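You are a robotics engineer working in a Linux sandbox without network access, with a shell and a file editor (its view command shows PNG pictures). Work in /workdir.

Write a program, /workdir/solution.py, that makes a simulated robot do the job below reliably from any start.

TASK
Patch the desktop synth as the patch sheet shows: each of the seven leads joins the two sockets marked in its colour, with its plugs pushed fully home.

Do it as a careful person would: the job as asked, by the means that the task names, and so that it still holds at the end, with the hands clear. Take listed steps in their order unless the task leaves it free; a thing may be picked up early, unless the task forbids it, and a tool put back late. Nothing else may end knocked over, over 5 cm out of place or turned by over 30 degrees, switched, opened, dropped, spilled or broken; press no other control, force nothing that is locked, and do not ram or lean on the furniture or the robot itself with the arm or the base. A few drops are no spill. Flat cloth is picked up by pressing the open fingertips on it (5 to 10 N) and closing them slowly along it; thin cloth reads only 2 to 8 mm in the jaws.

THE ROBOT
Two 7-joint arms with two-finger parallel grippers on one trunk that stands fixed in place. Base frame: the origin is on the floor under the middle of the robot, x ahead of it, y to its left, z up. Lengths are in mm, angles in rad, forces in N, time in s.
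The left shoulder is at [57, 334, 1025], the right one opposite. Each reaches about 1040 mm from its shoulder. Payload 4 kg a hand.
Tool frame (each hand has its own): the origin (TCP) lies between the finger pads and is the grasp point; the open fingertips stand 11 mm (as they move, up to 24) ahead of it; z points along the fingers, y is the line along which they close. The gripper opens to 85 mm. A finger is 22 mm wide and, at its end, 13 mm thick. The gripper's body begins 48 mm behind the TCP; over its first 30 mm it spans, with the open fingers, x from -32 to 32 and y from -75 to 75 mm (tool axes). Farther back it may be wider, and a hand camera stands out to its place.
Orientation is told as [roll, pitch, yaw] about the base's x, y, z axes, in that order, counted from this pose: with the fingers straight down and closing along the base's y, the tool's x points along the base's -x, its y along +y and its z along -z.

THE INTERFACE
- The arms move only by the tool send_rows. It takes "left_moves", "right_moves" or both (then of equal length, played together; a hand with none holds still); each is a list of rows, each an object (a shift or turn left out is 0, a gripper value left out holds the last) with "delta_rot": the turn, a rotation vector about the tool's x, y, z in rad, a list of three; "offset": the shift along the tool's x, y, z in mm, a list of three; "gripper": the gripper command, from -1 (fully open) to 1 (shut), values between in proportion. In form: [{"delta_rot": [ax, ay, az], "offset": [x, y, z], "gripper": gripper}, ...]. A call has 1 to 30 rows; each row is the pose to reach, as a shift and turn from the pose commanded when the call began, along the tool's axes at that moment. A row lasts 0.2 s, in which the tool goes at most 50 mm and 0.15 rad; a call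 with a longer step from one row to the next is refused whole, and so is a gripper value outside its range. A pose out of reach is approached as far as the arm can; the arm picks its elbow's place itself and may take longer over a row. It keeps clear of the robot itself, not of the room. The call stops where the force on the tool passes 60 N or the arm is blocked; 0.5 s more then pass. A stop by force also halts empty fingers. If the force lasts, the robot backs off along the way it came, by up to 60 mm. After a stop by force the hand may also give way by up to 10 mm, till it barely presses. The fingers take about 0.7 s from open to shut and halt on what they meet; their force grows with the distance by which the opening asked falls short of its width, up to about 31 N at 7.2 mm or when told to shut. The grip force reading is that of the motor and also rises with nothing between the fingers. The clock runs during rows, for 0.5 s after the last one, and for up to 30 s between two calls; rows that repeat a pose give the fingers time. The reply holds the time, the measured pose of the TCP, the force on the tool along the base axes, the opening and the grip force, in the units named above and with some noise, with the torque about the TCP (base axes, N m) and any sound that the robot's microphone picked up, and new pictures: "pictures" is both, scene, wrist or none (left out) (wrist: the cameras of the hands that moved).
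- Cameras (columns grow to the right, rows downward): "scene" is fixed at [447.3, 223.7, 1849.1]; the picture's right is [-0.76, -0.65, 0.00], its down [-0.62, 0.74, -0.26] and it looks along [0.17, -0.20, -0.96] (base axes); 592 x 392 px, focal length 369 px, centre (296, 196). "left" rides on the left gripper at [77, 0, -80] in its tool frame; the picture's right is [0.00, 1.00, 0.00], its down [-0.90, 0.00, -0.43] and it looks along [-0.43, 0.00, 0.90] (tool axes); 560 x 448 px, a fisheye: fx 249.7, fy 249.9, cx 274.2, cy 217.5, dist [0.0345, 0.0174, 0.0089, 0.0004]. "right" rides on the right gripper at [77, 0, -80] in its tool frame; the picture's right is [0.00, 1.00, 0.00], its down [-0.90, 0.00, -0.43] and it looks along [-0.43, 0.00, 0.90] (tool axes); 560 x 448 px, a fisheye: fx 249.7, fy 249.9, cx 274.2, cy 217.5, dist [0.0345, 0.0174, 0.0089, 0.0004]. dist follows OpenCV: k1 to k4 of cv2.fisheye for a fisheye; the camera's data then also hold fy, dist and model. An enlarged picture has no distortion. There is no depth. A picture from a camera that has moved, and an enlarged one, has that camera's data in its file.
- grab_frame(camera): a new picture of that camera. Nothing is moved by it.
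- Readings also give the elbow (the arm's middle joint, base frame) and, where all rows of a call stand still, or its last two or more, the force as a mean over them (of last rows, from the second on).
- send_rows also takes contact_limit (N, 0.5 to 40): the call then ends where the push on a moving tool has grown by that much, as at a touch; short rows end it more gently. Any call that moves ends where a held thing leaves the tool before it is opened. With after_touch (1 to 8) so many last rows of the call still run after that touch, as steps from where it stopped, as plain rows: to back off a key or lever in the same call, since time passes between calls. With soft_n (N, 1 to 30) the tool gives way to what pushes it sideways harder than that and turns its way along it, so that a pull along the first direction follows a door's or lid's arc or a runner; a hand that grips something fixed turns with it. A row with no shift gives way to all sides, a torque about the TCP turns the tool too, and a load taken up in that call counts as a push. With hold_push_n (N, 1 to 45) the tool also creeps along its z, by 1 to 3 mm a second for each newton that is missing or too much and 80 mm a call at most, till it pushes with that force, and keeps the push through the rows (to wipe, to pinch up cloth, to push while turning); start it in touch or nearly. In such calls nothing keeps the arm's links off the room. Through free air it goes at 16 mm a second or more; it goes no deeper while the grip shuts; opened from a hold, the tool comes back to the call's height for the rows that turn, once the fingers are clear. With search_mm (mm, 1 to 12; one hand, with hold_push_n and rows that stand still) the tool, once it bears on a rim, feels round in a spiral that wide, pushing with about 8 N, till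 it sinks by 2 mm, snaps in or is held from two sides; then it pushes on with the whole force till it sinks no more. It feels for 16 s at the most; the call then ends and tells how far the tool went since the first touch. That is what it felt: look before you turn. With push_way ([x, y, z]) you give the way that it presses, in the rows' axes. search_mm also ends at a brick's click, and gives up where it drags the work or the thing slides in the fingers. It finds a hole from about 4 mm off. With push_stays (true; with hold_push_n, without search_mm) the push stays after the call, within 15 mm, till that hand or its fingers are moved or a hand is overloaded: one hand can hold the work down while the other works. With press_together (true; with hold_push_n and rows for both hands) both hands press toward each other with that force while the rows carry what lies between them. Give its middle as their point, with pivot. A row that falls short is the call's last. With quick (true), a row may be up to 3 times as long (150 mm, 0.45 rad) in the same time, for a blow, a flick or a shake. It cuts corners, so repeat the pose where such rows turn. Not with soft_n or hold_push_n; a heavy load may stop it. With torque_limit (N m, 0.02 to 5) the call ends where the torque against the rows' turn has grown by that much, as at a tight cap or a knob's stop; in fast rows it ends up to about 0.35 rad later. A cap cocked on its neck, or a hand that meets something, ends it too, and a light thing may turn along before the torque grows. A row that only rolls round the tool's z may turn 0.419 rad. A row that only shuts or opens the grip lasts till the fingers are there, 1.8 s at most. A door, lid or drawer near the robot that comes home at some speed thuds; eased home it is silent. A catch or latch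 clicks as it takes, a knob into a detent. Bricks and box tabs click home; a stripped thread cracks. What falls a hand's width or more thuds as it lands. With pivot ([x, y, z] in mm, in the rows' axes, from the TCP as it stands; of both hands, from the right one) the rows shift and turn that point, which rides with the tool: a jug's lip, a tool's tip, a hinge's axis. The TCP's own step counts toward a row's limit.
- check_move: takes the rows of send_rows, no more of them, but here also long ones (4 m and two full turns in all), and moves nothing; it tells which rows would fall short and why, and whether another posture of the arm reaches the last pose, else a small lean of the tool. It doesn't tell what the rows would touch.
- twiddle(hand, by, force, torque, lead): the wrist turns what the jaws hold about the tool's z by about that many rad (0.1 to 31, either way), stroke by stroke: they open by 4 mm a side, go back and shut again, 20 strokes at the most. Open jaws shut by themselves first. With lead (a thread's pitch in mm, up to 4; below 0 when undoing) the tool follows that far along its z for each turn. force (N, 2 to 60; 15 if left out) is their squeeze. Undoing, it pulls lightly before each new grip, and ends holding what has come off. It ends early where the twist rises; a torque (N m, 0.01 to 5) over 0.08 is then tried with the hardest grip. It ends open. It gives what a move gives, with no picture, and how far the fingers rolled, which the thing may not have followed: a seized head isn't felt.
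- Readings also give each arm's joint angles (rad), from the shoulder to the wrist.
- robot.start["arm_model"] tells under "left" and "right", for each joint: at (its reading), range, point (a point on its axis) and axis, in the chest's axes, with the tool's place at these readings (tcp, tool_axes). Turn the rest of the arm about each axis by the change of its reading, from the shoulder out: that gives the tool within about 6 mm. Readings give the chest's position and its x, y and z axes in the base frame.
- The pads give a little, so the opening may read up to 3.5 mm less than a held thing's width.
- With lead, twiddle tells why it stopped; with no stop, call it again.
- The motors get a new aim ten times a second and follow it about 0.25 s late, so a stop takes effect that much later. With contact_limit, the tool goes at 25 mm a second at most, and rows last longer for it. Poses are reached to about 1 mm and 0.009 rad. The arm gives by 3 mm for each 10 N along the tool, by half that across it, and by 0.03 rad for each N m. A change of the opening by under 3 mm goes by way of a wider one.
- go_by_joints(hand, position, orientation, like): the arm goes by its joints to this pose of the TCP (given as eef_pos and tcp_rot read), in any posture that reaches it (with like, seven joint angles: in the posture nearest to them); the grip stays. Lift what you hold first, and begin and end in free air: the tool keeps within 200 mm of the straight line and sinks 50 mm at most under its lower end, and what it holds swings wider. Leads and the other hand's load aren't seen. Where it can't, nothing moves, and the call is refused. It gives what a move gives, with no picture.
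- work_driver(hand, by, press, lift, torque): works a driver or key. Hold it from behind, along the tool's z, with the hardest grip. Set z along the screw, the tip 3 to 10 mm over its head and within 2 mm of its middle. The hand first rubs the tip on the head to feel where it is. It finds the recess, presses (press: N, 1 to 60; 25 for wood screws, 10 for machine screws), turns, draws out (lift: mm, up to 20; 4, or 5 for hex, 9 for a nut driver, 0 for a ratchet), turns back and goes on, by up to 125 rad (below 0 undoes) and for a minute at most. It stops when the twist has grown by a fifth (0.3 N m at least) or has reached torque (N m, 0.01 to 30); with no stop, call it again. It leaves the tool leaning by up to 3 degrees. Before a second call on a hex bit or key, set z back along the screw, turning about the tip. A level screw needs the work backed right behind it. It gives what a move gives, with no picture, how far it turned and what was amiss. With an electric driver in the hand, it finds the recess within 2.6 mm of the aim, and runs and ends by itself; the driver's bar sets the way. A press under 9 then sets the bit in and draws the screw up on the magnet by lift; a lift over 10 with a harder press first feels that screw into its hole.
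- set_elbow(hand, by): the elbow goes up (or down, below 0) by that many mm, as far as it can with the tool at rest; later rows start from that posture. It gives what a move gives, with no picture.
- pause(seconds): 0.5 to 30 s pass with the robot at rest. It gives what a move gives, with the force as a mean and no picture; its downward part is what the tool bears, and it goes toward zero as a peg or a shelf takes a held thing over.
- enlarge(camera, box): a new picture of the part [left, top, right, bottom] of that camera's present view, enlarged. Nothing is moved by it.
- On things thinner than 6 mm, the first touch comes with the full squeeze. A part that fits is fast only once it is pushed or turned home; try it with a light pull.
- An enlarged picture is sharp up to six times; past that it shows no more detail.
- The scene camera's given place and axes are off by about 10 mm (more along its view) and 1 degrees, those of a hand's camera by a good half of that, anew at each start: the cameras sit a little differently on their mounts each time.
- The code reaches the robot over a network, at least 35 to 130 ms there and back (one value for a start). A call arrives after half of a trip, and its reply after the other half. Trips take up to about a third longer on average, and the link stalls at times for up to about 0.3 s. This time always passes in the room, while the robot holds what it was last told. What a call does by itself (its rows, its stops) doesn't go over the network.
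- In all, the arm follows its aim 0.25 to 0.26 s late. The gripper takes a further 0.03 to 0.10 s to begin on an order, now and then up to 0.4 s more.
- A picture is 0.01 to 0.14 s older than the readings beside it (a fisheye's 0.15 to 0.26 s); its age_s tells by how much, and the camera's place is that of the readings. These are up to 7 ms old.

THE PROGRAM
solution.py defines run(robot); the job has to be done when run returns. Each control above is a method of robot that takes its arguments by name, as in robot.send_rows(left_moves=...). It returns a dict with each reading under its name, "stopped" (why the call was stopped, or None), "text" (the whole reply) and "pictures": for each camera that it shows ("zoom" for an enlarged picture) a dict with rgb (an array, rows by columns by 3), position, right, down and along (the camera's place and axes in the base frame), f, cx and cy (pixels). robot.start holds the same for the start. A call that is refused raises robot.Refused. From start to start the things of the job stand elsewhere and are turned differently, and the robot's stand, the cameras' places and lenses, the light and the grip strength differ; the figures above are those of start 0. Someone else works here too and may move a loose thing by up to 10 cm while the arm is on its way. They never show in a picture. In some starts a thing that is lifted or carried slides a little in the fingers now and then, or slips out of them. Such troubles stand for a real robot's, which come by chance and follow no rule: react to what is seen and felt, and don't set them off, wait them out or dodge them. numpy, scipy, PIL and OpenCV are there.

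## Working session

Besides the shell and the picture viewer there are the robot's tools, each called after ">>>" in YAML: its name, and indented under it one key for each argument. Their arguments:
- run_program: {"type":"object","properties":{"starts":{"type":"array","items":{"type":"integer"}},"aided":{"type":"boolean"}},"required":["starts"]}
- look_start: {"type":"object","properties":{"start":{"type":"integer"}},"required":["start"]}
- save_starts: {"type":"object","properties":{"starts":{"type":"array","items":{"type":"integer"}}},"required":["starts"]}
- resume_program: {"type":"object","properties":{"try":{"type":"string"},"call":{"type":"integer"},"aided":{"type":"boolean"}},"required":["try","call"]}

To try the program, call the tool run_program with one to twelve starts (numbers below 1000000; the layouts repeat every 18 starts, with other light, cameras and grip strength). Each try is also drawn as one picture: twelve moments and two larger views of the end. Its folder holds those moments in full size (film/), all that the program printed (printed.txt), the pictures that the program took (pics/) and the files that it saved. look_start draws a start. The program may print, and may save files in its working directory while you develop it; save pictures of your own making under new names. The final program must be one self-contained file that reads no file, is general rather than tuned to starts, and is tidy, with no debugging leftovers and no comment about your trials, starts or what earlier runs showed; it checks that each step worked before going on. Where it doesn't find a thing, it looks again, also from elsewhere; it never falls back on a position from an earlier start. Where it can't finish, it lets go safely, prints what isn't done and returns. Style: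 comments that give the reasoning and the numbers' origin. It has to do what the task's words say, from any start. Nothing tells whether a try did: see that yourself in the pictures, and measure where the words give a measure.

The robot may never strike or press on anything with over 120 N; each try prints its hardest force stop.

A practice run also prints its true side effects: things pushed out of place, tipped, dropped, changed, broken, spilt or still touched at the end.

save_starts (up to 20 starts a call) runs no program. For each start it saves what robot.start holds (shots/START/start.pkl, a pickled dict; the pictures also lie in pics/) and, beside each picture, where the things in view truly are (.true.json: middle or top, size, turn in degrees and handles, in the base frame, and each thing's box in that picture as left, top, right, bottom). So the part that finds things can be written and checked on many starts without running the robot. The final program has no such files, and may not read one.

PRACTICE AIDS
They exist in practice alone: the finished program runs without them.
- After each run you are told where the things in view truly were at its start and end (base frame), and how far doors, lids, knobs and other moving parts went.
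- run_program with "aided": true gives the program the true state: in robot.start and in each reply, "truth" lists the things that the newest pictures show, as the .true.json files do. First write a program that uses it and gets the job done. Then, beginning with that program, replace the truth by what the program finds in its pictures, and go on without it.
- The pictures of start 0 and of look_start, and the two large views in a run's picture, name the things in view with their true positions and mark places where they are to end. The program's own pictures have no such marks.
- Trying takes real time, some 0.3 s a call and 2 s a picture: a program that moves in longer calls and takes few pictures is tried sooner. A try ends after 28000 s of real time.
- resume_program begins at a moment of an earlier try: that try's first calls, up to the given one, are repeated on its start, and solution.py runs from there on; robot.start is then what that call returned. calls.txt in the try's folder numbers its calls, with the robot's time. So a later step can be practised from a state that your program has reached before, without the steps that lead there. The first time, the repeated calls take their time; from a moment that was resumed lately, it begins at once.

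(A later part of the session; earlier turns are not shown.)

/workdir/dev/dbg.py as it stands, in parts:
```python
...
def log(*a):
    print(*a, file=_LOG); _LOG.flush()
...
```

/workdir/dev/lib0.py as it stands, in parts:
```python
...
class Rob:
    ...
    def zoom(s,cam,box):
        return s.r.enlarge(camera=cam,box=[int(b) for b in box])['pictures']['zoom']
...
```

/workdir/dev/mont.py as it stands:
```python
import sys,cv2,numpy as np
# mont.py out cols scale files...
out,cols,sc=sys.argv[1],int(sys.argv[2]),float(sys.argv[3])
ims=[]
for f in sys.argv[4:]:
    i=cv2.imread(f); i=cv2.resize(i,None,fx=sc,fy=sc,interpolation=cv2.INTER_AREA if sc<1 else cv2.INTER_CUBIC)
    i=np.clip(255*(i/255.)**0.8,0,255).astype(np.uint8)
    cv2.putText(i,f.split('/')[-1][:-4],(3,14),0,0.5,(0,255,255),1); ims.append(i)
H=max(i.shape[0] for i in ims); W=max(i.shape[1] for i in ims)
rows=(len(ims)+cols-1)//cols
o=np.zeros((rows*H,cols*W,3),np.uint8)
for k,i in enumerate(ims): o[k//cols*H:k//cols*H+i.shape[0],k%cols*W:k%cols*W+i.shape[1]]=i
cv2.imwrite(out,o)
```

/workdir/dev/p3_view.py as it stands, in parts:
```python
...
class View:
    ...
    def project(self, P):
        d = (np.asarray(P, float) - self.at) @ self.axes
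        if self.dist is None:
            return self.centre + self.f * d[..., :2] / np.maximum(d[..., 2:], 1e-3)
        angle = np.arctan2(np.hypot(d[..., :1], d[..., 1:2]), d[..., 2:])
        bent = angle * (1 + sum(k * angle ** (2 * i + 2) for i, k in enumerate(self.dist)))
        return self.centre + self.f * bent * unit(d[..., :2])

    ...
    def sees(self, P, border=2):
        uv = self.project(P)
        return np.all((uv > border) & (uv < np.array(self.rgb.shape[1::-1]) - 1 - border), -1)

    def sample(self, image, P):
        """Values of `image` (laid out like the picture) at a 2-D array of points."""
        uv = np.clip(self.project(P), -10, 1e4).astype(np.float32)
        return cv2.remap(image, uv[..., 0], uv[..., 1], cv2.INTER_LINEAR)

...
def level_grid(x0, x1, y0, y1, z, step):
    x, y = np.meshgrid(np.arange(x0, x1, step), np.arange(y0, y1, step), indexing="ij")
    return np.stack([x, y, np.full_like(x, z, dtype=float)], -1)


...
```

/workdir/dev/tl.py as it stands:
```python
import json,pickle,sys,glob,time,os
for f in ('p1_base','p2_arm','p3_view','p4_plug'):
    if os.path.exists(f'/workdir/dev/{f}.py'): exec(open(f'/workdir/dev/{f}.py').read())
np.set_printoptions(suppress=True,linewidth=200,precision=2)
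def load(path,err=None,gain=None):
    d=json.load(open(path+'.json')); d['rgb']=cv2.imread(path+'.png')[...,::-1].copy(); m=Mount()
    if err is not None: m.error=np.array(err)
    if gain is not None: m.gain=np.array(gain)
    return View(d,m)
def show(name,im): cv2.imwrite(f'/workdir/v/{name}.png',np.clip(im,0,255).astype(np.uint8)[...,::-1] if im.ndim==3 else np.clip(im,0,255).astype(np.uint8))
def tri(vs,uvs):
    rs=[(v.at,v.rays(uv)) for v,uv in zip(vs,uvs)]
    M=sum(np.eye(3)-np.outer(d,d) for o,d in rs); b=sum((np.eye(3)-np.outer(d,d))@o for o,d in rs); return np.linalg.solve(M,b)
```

View /workdir/start0/pics/000_scene.png

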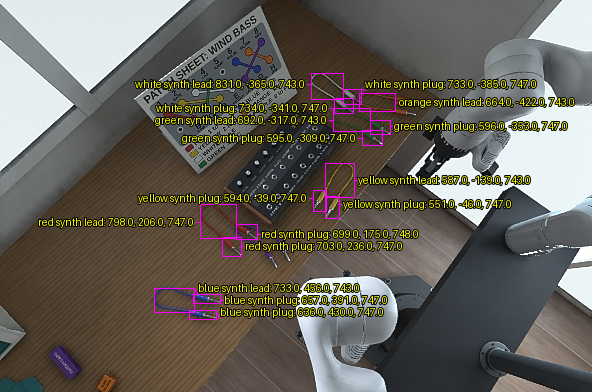

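```bash
cd /workdir; cat runs/005_start0/log.txt | cut -c1-260; ls runs/005_start0/pics | tr '\n' ' '; ls v | tr '\n' ' '
```

```text
#1 go_by_joints t=1.8  | l [500.0, 290.4, 1080.4] F[0.2, 0.3, 0.3] w85.1 q[-0.87, 0.46, -1.46, 1.61, 0.62, 1.27, 2.49] e[168, 477, 1404]
#2 go_by_joints t=4.5  | r [571.7, -29.4, 1066.1] F[-0.6, 0.4, -0.2] w85.0 q[0.43, 0.56, -0.33, 1.1, 0.35, 1.32, 2.38] e[260, -239, 1383]
#3 enlarge t= {'camera': 'right', 'box': [93, 147, 454, 234]}
synth [718. -68. 795.   0.]
#4 grab_frame t= {'camera': 'right'}
#5 go_by_joints t=7.2  | r [676.8, -68.3, 988.3] F[-0.9, 0.5, -0.6] w85.0 q[0.35, 0.84, -0.24, 0.8, 0.26, 1.37, 2.61] e[353, -229, 1307]
#6 enlarge t= {'camera': 'right', 'box': [123, 146, 423, 215]}
#7 go_by_joints t=11.2  | r [613.1, -73.1, 931.7] F[-0.6, 0.9, 0.6] w85.0 q[0.37, 0.54, -0.31, 1.8, 1.19, 0.49, 1.65] e[263, -257, 1386]
#8 enlarge t= {'camera': 'right', 'box': [87, 148, 446, 213]}
#9 go_by_joints t=15.9  | r [635.3, -67.2, 958.5] F[-0.1, 0.9, -0.2] w85.0 q[0.03, 0.79, -0.96, 1.41, 1.07, 1.08, 2.82] e[353, -330, 1324]
#10 enlarge t= {'camera': 'right', 'box': [139, 16, 391, 288]}
#11 go_by_joints t=18.8  | r [630.6, -104.8, 936.3] F[-0.9, 1.2, -0.9] w85.0 q[-0.28, 0.71, -0.95, 1.76, 1.14, 0.51, 2.39] e[314, -412, 1350]
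#12 enlarge t= {'camera': 'right', 'box': [84, 75, 407, 237]}
#13 go_by_joints t=22.0  | r [499.9, -250.0, 1079.9] F[-0.2, -0.2, 0.1] w85.0 q[-0.67, 0.35, -1.22, 1.6, 0.49, 1.21, 2.52] e[162, -428, 1424]
#14 go_by_joints t=26.5  | l [639.3, -57.1, 979.1] F[0.2, 0.5, 0.0] w85.1 q[0.55, 0.83, -0.34, 0.92, 0.52, 1.21, 2.26] e[325, 173, 1312]
#15 enlarge t= {'camera': 'left', 'box': [120, 150, 426, 212]}
#16 go_by_joints t=29.7  | l [619.8, -49.1, 925.3] F[-0.1, -0.2, 0.4] w85.1 q[0.85, 0.68, 0.13, 1.52, 0.69, 0.52, 1.93] e[238, 136, 1353]
#17 enlarge t= {'camera': 'left', 'box': [103, 148, 463, 212]}
#18 go_by_joints t=33.6  | l [638.0, -56.0, 957.2] F[-0.1, 0.5, -0.6] w85.1 q[0.39, 0.88, -0.76, 1.09, 0.98, 1.18, 2.83] e[358, 216, 1297]
#19 enlarge t= {'camera': 'left', 'box': [160, 23, 410, 286]}
#20 go_by_joints t=36.7  | l [631.0, -9.6, 935.0] F[-0.3, 0.0, 0.1] w85.1 q[0.12, 0.7, -0.69, 1.6, 1.02, 0.52, 2.31] e[324, 304, 1351]
#21 enlarge t= {'camera': 'left', 'box': [141, 85, 456, 236]}
synth [714.3091044669458, -57.81005138553984, 796.2565095208145, 0.03648015543792311] 0.49047989932616753 [[-3.439400111786439, -3.7847646570374547, 0.9854386650399048, -0.3248557592881874, -0.9543585815350135, -1.235087720747981], [7.107593151581384, 0.968203
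#22 go_by_joints t=39.7  | l [646.6, 435.4, 846.5] F[-0.6, 0.5, -0.3] w85.1 q[-0.39, 0.91, -0.46, 1.18, 0.39, 1.14, 2.61] e[362, 465, 1286]
#23 send_rows t=40.9  | l [646.5, 435.9, 847.3] F[-0.1, -0.6, 0.7] w36.0 q[-0.39, 0.91, -0.46, 1.18, 0.39, 1.14, 2.61] e[362, 463, 1287]
#24 enlarge t= {'camera': 'left', 'box': [196, 119, 369, 280]}
#25 send_rows t=42.5  | l [646.3, 433.2, 765.8] F[1.0, 0.3, 1.1] w36.0 q[-0.38, 1.01, -0.42, 1.24, 0.44, 0.98, 2.57] e[388, 467, 1248]
#26 send_rows t=43.7  | l [646.0, 433.5, 766.4] F[0.1, -0.5, -0.4] w14.1 q[-0.38, 1.01, -0.43, 1.25, 0.44, 0.98, 2.57] e[384, 467, 1250]
#27 send_rows t=46.0  | l [646.6, 435.6, 945.9] F[-0.2, -0.3, 0.0] w14.1 q[-0.39, 0.82, -0.5, 1.03, 0.36, 1.38, 2.64] e[337, 453, 1314]
#28 send_rows t=48.8  | l [620.3, 270.6, 1129.2] F[0.2, 0.5, -0.7] w14.1 q[-0.05, 0.71, -0.5, 0.62, 0.34, 1.87, 2.43] e[333, 349, 1346]
#29 go_by_joints t=52.9  | r [635.2, 261.5, 925.7] F[-0.4, 0.2, -0.1] w85.0 q[0.61, 1.04, -0.62, 0.87, 0.84, 0.81, 2.61] e[358, -127, 1243]
#30 enlarge t= {'camera': 'right', 'box': [184, 128, 341, 325]}
#31 enlarge t= {'camera': 'right', 'box': [184, 127, 341, 324]}
#32 enlarge t= {'camera': 'right', 'box': [184, 127, 341, 324]}
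#33 enlarge t= {'camera': 'left', 'box': [78, 0, 455, 339]}
#34 grab_frame t= {'camera': 'left'}
#35 grab_frame t= {'camera': 'right'}
#36 pause t=59.3 {'seconds': 5}
#37 enlarge t= {'camera': 'right', 'box': [185, 128, 342, 325]}
#38 enlarge t= {'camera': 'right', 'box': [184, 127, 341, 324]}
#39 enlarge t= {'camera': 'right', 'box': [184, 127, 341, 324]}
000_left.json 000_left.png 000_right.json 000_right.png 000_scene.json 000_scene.png 003_zoom.json 003_zoom.png 004_right.json 004_right.png 007_zoom.json 007_zoom.png 010_zoom.json 010_zoom.png 012_zoom.json 012_zoom.png 015_zoom.json 015_zoom.png 019_zoom.json 019_zoom.png 021_zoom.json 021_zoom.png 024_zoom.json 024_zoom.png 026_zoom.json 026_zoom.png 030_zoom.json 030_zoom.png 038_zoom.json 038_zoom.png 039_zoom.json 039_zoom.png 040_zoom.json 040_zoom.png 041_zoom.json 041_zoom.png 042_left.json 042_left.png 043_right.json 043_right.png 046_zoom.json 046_zoom.png 047_zoom.json 047_zoom.png 048_zoom.json 048_zoom.png a.png b.png sc0.png sc1.png sc2.png 
```

```bash
cd /workdir; P=runs/005_start0/pics; python dev/mont.py v/a.png 3 0.9 $P/030_zoom.png $P/046_zoom.png $P/041_zoom.png $P/042_left.png $P/043_right.png $P/010_zoom.png
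```

```text
(no output)
```

View /workdir/v/a.png

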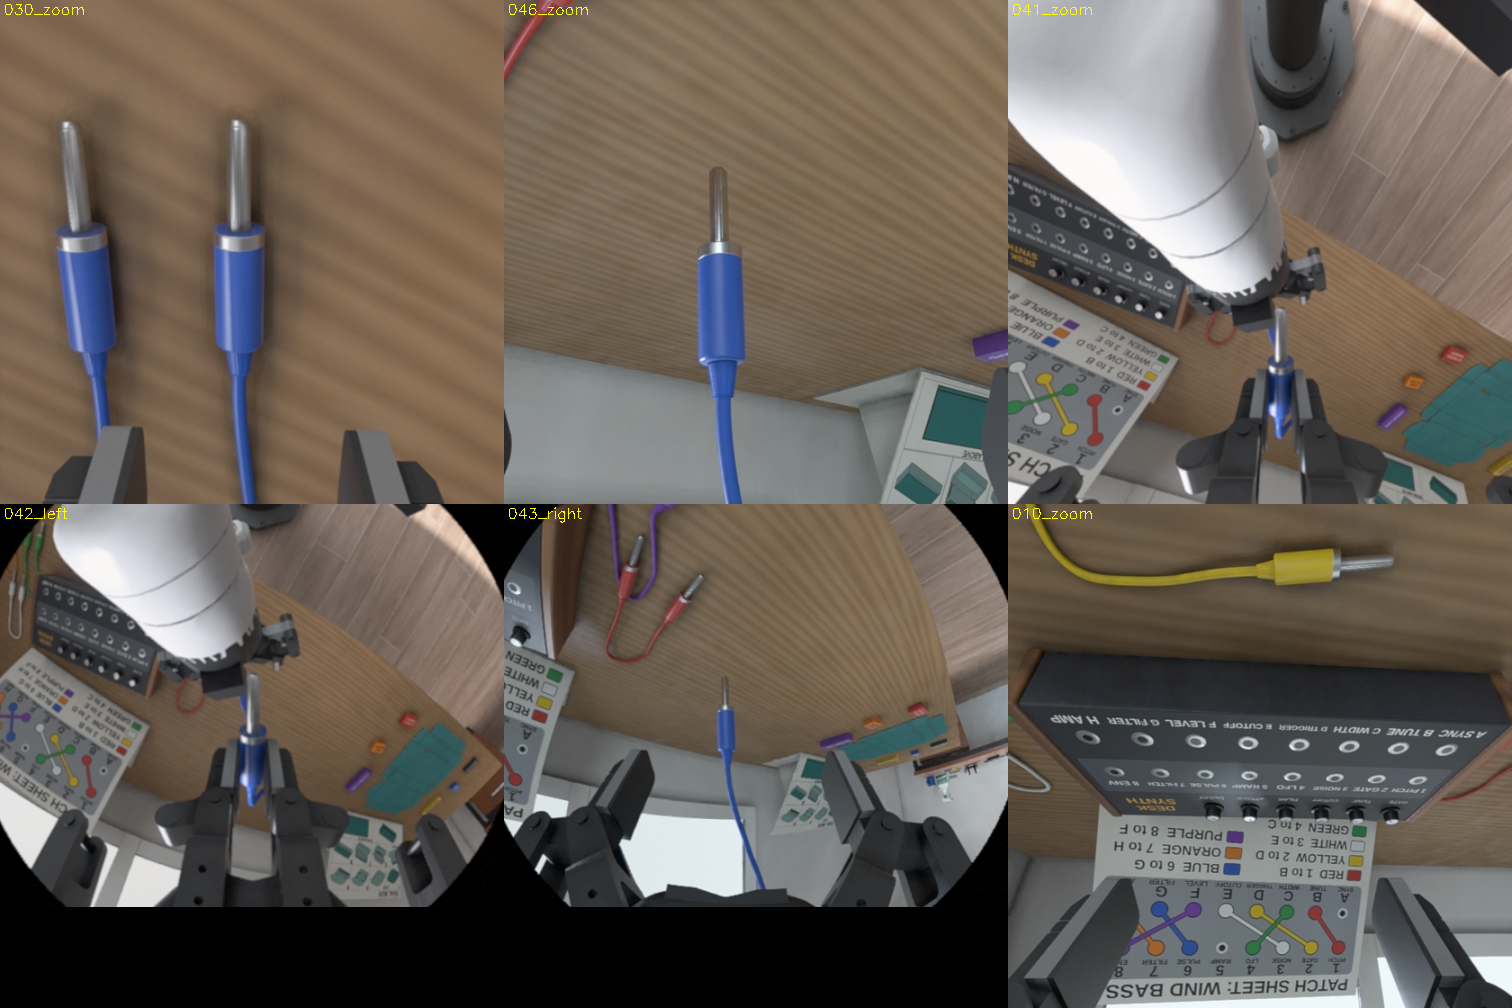

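```bash
cd /workdir; ls shots/3 shots/3/pics; python - <<'E'
import json
d=json.load(open('shots/3/pics/000_scene.true.json'))
print(type(d)); 
x=d if isinstance(d,list) else d
print(json.dumps(x)[:900])
E
ls runs/004_start13/pics | grep png | tr '\n' ' '; python - <<'E'
import pickle
l=pickle.load(open('/workdir/runs/004_start13/log.pkl','rb'))
print(type(l), len(l))
for e in l: print([ (k if not hasattr(k,'shape') else k.shape) if not isinstance(k,dict) else list(k.keys())[:4] for k in e][:4] if not isinstance(e,dict) else list(e.keys()))
E
```

```text
shots/3:
pics
start.pkl

shots/3/pics:
000_left.json
000_left.png
000_left.true.json
000_right.json
000_right.png
000_right.true.json
000_scene.json
000_scene.png
000_scene.true.json
<class 'dict'>
{"time_s": 0.0, "things": [{"name": "red synth lead", "centre": [725.0, 284.0, 743.0], "corners": [[767.0, 306.0, 742.0], [661.0, 297.0, 747.0], [667.0, 253.0, 747.0], [771.0, 270.0, 742.0]], "top_z": 747.0, "box": [204, 235, 238, 267]}, {"name": "red synth plug", "centre": [632.0, 248.0, 747.0], "size": [14.0, 14.0, 76.0], "yaw": -101.0, "tilt": 90, "foot_top_z": [740.0, 754.0], "box": [238, 255, 258, 271]}, {"name": "red synth plug", "centre": [625.0, 291.0, 747.0], "size": [14.0, 14.0, 76.0], "yaw": 112.0, "tilt": 90, "foot_top_z": [740.0, 754.0], "box": [228, 266, 249, 283]}, {"name": "yellow synth lead", "centre": [581.0, -10.0, 743.0], "corners": [[596.0, 54.0, 747.0], [553.0, 48.0, 747.0], [567.0, -55.0, 742.0], [604.0, -54.0, 742.0]], "top_z": 747.0, "box": [303, 203, 334, 236]}, {"name": "yellow synth plug", "centre": [548.0, 84.0, 747.0], "size": [14.0, 14.0, 76.0], "yaw": 172.
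000_left.png 000_right.png 000_scene.png 004_zoom.png 006_zoom.png 008_zoom.png 011_zoom.png 013_zoom.png 016_zoom.png 019_zoom.png 023_zoom.png 026_zoom.png 029_zoom.png 032_zoom.png <class 'list'> 12
['tag', 'hand', 'p', 'R', 'cam', 'st']
['tag', 'hand', 'p', 'R', 'cam', 'st']
['tag', 'hand', 'p', 'R', 'cam', 'st']
['tag', 'hand', 'p', 'R', 'cam', 'st']
['tag', 'hand', 'p', 'R', 'cam', 'st']
['tag', 'hand', 'p', 'R', 'cam', 'st']
['tag', 'hand', 'p', 'R', 'cam', 'st']
['tag', 'hand', 'p', 'R', 'cam', 'st']
['tag', 'hand', 'p', 'R', 'cam', 'st']
['tag', 'hand', 'p', 'R', 'cam', 'st']
['tag', 'hand', 'cam']
['tag', 'truth']
```

```bash
cd /workdir; python - <<'E'
import pickle,glob
for s in (0,13,15,16):
    l=pickle.load(open(f'/workdir/runs/004_start{s}/log.pkl','rb'))
    print(s,[(e['tag'],e.get('hand','')[:1]) for e in l], [f.split('/')[-1][:3] for f in sorted(glob.glob(f'/workdir/runs/004_start{s}/pics/*zoom.png'))])
E
F=""; for s in 0 13 15 16; do F="$F $(ls runs/004_start$s/pics/*zoom.png | sed -n '1p;2p;10p' | tr '\n' ' ')"; done; python dev/mont.py v/a.png 3 0.75 $F
```

```text
0 [('find', 'r'), ('sheet', 'r'), ('cal0', 'r'), ('cal1', 'r'), ('cal2', 'r'), ('cal3', 'r'), ('leads', 'r'), ('cal1', 'l'), ('cal2', 'l'), ('cal3', 'l'), ('leads', 'l'), ('scene', 's'), ('truth', '')] ['004', '006', '008', '011', '013', '016', '019', '023', '025', '028', '031', '033']
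13 [('find', 'r'), ('sheet', 'r'), ('cal0', 'r'), ('cal1', 'r'), ('cal2', 'r'), ('cal3', 'r'), ('leads', 'r'), ('cal2', 'l'), ('cal3', 'l'), ('leads', 'l'), ('scene', 's'), ('truth', '')] ['004', '006', '008', '011', '013', '016', '019', '023', '026', '029', '032']
15 [('find', 'r'), ('sheet', 'r'), ('cal1', 'r'), ('cal2', 'r'), ('cal3', 'r'), ('leads', 'r'), ('cal0', 'l'), ('cal1', 'l'), ('cal2', 'l'), ('cal3', 'l'), ('leads', 'l'), ('scene', 's'), ('truth', '')] ['004', '006', '009', '011', '014', '017', '021', '024', '026', '029', '032', '034']
16 [('find', 'r'), ('sheet', 'r'), ('cal0', 'r'), ('cal1', 'r'), ('cal2', 'r'), ('cal3', 'r'), ('leads', 'r'), ('cal0', 'l'), ('cal1', 'l'), ('cal2', 'l'), ('cal3', 'l'), ('leads', 'l'), ('scene', 's'), ('truth', '')] ['004', '006', '008', '011', '013', '016', '019', '023', '025', '028', '031', '034', '036']
```

View /workdir/v/a.png

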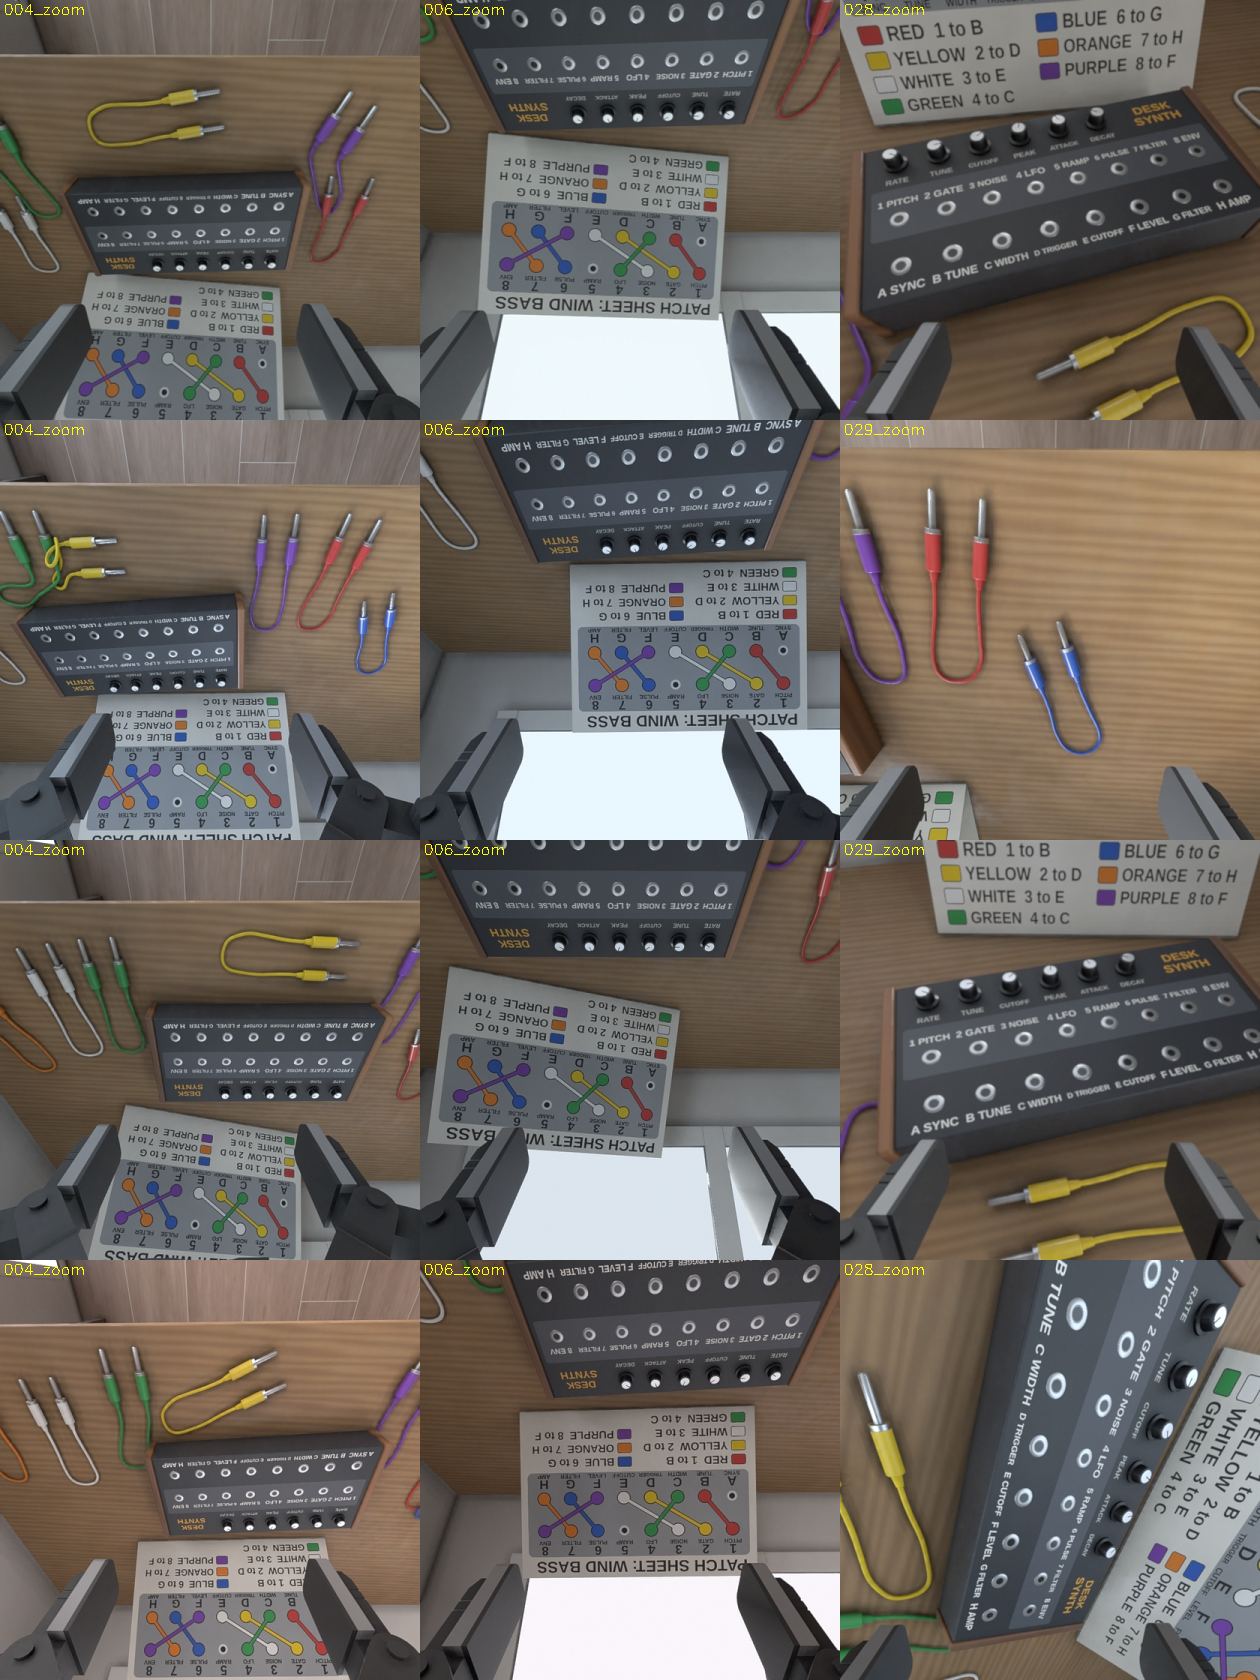

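```bash
cd /workdir; cat > dev/t7.py <<'E'
exec(open('/workdir/dev/tl.py').read())
from collections import defaultdict
S=defaultdict(list)
for s in range(18):
    for cam in ('left','right','scene'):
        im=cv2.imread(f'shots/{s}/pics/000_{cam}.png')[...,::-1].astype(np.float32)
        T=json.load(open(f'shots/{s}/pics/000_{cam}.true.json'))['things']
        hsv=cv2.cvtColor(im/255,cv2.COLOR_RGB2HSV)
        for t in T:
            if 'plug' not in t['name'] and 'lead' not in t['name']: continue
            l,tp,r,b=t['box']; P=hsv[max(tp,0):b,max(l,0):r].reshape(-1,3)
            if len(P)<150: continue
            c=t['name'].split()[0]
            wood=np.median(P,0)
            if abs(wood[0]-28)>12 or wood[1]<.25: continue
            if c=='white': k=np.argsort(-P[:,2]*(1-P[:,1]))[:max(len(P)//25,4)]
            else:
                h0=dict(red=0,yellow=50,green=130,blue=225,orange=25)[c]
                k=np.argsort(-P[:,1]*P[:,2]*(abs((P[:,0]-h0+180)%360-180)<(14 if c in('red','yellow','orange') else 30)))[:max(len(P)//30,4)]
            m=P[k].copy(); m[:,0]=(m[:,0]+40)%360-40
            if cam!='scene': S[c].append(np.r_[np.median(m,0),np.median(m[:,2])/wood[2],np.median(m[:,1])-wood[1],np.median(m[:,0])-wood[0]]); S['wood'].append(np.r_[wood,1,0,0])
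for c,v in S.items():
    v=np.array(v); print(c,len(v)); print(np.percentile(v,[2,15,50,85,98],axis=0).T.round(2).tolist())
E
python dev/t7.py
```

```text
Traceback (most recent call last):
  File "/workdir/dev/t7.py", line 11, in <module>
    l,tp,r,b=t['box']; P=hsv[max(tp,0):b,max(l,0):r].reshape(-1,3)
             ~^^^^^^^
KeyError: 'box'
```

```bash
cd /workdir; sed -i "s/if 'plug' not in t\['name'\] and 'lead' not in t\['name'\]: continue/if ('plug' not in t['name'] and 'lead' not in t['name']) or 'box' not in t: continue/" dev/t7.py; python dev/t7.py
```

```text
red 98
[[-3.64, 0.74, 2.69, 8.18, 11.01], [0.49, 0.55, 0.61, 0.67, 0.75], [0.35, 0.42, 0.48, 0.58, 0.69], [1.05, 1.11, 1.42, 1.52, 1.59], [0.05, 0.12, 0.18, 0.24, 0.29], [-31.86, -26.2, -21.13, -16.76, -13.86]]
wood 417
[[20.0, 25.71, 30.0, 33.75, 39.48], [0.27, 0.37, 0.43, 0.5, 0.58], [0.22, 0.25, 0.31, 0.38, 0.46], [1.0, 1.0, 1.0, 1.0, 1.0], [0.0, 0.0, 0.0, 0.0, 0.0], [0.0, 0.0, 0.0, 0.0, 0.0]]
yellow 72
[[42.2, 44.39, 46.9, 49.16, 51.49], [0.61, 0.65, 0.72, 0.81, 0.85], [0.47, 0.5, 0.56, 0.65, 0.69], [1.44, 1.59, 1.74, 1.92, 2.1], [0.12, 0.18, 0.24, 0.32, 0.38], [6.94, 11.7, 14.84, 16.73, 19.49]]
white 71
[[-1.53, 26.4, 38.18, 136.07, 243.6], [0.02, 0.03, 0.06, 0.11, 0.18], [0.36, 0.43, 0.5, 0.58, 0.63], [1.38, 1.62, 1.87, 2.04, 2.22], [-0.4, -0.36, -0.32, -0.23, -0.18], [-25.43, -0.56, 8.41, 102.8, 217.96]]
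green 68
[[28.3, 81.06, 125.58, 132.61, 137.1], [0.41, 0.43, 0.5, 0.56, 0.59], [0.21, 0.23, 0.28, 0.34, 0.4], [0.9, 0.97, 1.15, 1.28, 1.36], [-0.01, 0.01, 0.05, 0.14, 0.21], [-0.89, 52.66, 89.6, 99.15, 103.07]]
blue 74
[[223.14, 224.69, 226.15, 235.93, 249.92], [0.33, 0.42, 0.6, 0.69, 0.71], [0.29, 0.36, 0.47, 0.6, 0.72], [0.83, 0.99, 1.37, 1.58, 1.73], [-0.11, 0.01, 0.21, 0.29, 0.35], [188.3, 193.21, 197.15, 207.65, 223.54]]
orange 34
[[22.27, 22.78, 23.78, 25.1, 27.04], [0.6, 0.65, 0.69, 0.72, 0.76], [0.3, 0.34, 0.38, 0.43, 0.49], [1.23, 1.31, 1.47, 1.58, 1.67], [0.13, 0.14, 0.17, 0.2, 0.25], [-5.87, -4.89, -3.74, -2.7, -1.65]]
```

```bash
cd /workdir; cat > dev/t7.py <<'E'
exec(open('/workdir/dev/tl.py').read())
from collections import defaultdict
S=defaultdict(list)
def chroma(im):
    L=np.log(im+6); return np.stack([L[...,0]-L[...,1],L[...,1]-L[...,2],L.mean(-1)],-1)
for s in range(18):
    for cam in ('left','right'):
        im=cv2.imread(f'shots/{s}/pics/000_{cam}.png')[...,::-1].astype(np.float32)
        v=load(f'shots/{s}/pics/000_{cam}')
        G=level_grid(540,900,-400,600,740,4.); ok=v.sees(G)&(np.linalg.norm(v.project(G)-v.centre,axis=-1)<230)
        C=chroma(v.sample(im,G))[ok]; w=C[(C[:,0]>.1)&(C[:,1]>.1)]; wood=np.median(w,0); S['wood'].append(np.r_[wood,len(w)/len(C)]); S['woodsd'].append(np.r_[np.percentile(w-wood,3,axis=0)[:2],np.percentile(w-wood,97,axis=0)[:2]])
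        T=json.load(open(f'shots/{s}/pics/000_{cam}.true.json'))['things']
        hsv=cv2.cvtColor(im/255,cv2.COLOR_RGB2HSV); ch=chroma(im)
        for t in T:
            if ('plug' not in t['name'] and 'lead' not in t['name']) or 'box' not in t: continue
            l,tp,r,b=t['box']; P=hsv[max(tp,0):b,max(l,0):r].reshape(-1,3); Q=ch[max(tp,0):b,max(l,0):r].reshape(-1,3)
            if len(P)<150: continue
            c=t['name'].split()[0]
            w=np.median(P,0)
            if abs(w[0]-28)>12 or w[1]<.25: continue
            if c=='white': k=np.argsort(-P[:,2]*(1-P[:,1]))[:max(len(P)//25,4)]
            else:
                h0=dict(red=0,yellow=50,green=130,blue=225,orange=25)[c]
                k=np.argsort(-P[:,1]*P[:,2]*(abs((P[:,0]-h0+180)%360-180)<(14 if c in('red','yellow','orange') else 30)))[:max(len(P)//40,4)]
            m=np.median(Q[k],0); S[c].append(np.r_[m[:2],m-wood])
for c,v in S.items():
    v=np.array(v); print(c,len(v),np.percentile(v,[5,25,50,75,95],axis=0).T.round(2).tolist())
E
python dev/t7.py
```

```text
wood 36 [[0.18, 0.22, 0.23, 0.25, 0.29], [0.23, 0.27, 0.29, 0.3, 0.33], [4.03, 4.2, 4.29, 4.36, 4.47], [0.53, 0.56, 0.59, 0.61, 0.65]]
woodsd 36 [[-0.12, -0.09, -0.08, -0.06, -0.05], [-0.17, -0.15, -0.13, -0.12, -0.09], [0.05, 0.07, 0.11, 0.14, 0.23], [0.07, 0.1, 0.12, 0.18, 0.34]]
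red 98 [[0.6, 0.69, 0.8, 0.89, 1.09], [-0.04, 0.03, 0.07, 0.13, 0.22], [0.37, 0.47, 0.56, 0.66, 0.84], [-0.28, -0.26, -0.23, -0.15, -0.07], [-0.16, -0.08, 0.03, 0.16, 0.38]]
yellow 72 [[0.11, 0.14, 0.16, 0.19, 0.24], [0.8, 0.88, 1.0, 1.25, 1.43], [-0.1, -0.09, -0.08, -0.07, -0.06], [0.52, 0.6, 0.71, 0.94, 1.12], [0.1, 0.2, 0.24, 0.39, 0.49]]
white 71 [[-0.04, 0.0, 0.02, 0.05, 0.09], [-0.03, 0.02, 0.03, 0.05, 0.07], [-0.25, -0.23, -0.22, -0.2, -0.18], [-0.29, -0.27, -0.26, -0.24, -0.22], [0.3, 0.46, 0.59, 0.66, 0.76]]
green 68 [[-0.78, -0.71, -0.59, -0.38, 0.2], [0.34, 0.48, 0.52, 0.54, 0.56], [-1.02, -0.94, -0.86, -0.61, -0.05], [0.06, 0.21, 0.23, 0.25, 0.29], [-0.48, -0.35, -0.28, -0.21, -0.17]]
blue 74 [[-0.44, -0.37, -0.29, -0.14, 0.03], [-0.7, -0.66, -0.59, -0.52, -0.39], [-0.71, -0.59, -0.54, -0.39, -0.22], [-0.98, -0.93, -0.89, -0.8, -0.67], [-0.09, 0.02, 0.11, 0.18, 0.38]]
orange 34 [[0.44, 0.46, 0.49, 0.54, 0.57], [0.48, 0.51, 0.56, 0.61, 0.66], [0.22, 0.24, 0.26, 0.28, 0.33], [0.21, 0.23, 0.26, 0.32, 0.38], [-0.33, -0.24, -0.14, -0.04, 0.03]]
```

```bash
cd /workdir; cat > dev/t8.py <<'E'
exec(open('/workdir/dev/tl.py').read())
def chroma(im):
    L=np.log(im.astype(np.float32)+6); return np.stack([L[...,0]-L[...,1],L[...,1]-L[...,2]],-1)
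out=[]
for s,ns in ((0,('004','019','033')),(13,('004','019','029')),(15,('004','017','032')),(16,('004','019','034'))):
    H=np.zeros((400,400,3)); N=np.zeros((400,400))
    for n in ns:
        im=cv2.imread(f'runs/004_start{s}/pics/{n}_zoom.png')[...,::-1]
        im=cv2.GaussianBlur(im.astype(np.float32),(0,0),0.8)
        C=chroma(im).reshape(-1,2); w=C[(C[:,0]>.1)&(C[:,1]>.1)]; C=C-np.median(w,0)+[.22,.26]
        i=np.clip((260-C[:,1]*130).astype(int),0,399); j=np.clip((180+C[:,0]*130).astype(int),0,399)
        np.add.at(H,(i,j),im.reshape(-1,3)); np.add.at(N,(i,j),1)
    o=H/np.maximum(N,1)[...,None]*1.5*np.clip(np.log1p(N)/2.5,0,1)[...,None]
    for k in np.arange(-1,1.6,.5):
        o[int(260-k*130),::4]=120; o[::4,int(180+k*130)]=120
    out.append(o)
show('a',np.hstack(out))
E
python dev/t8.py
```

```text
(no output)
```

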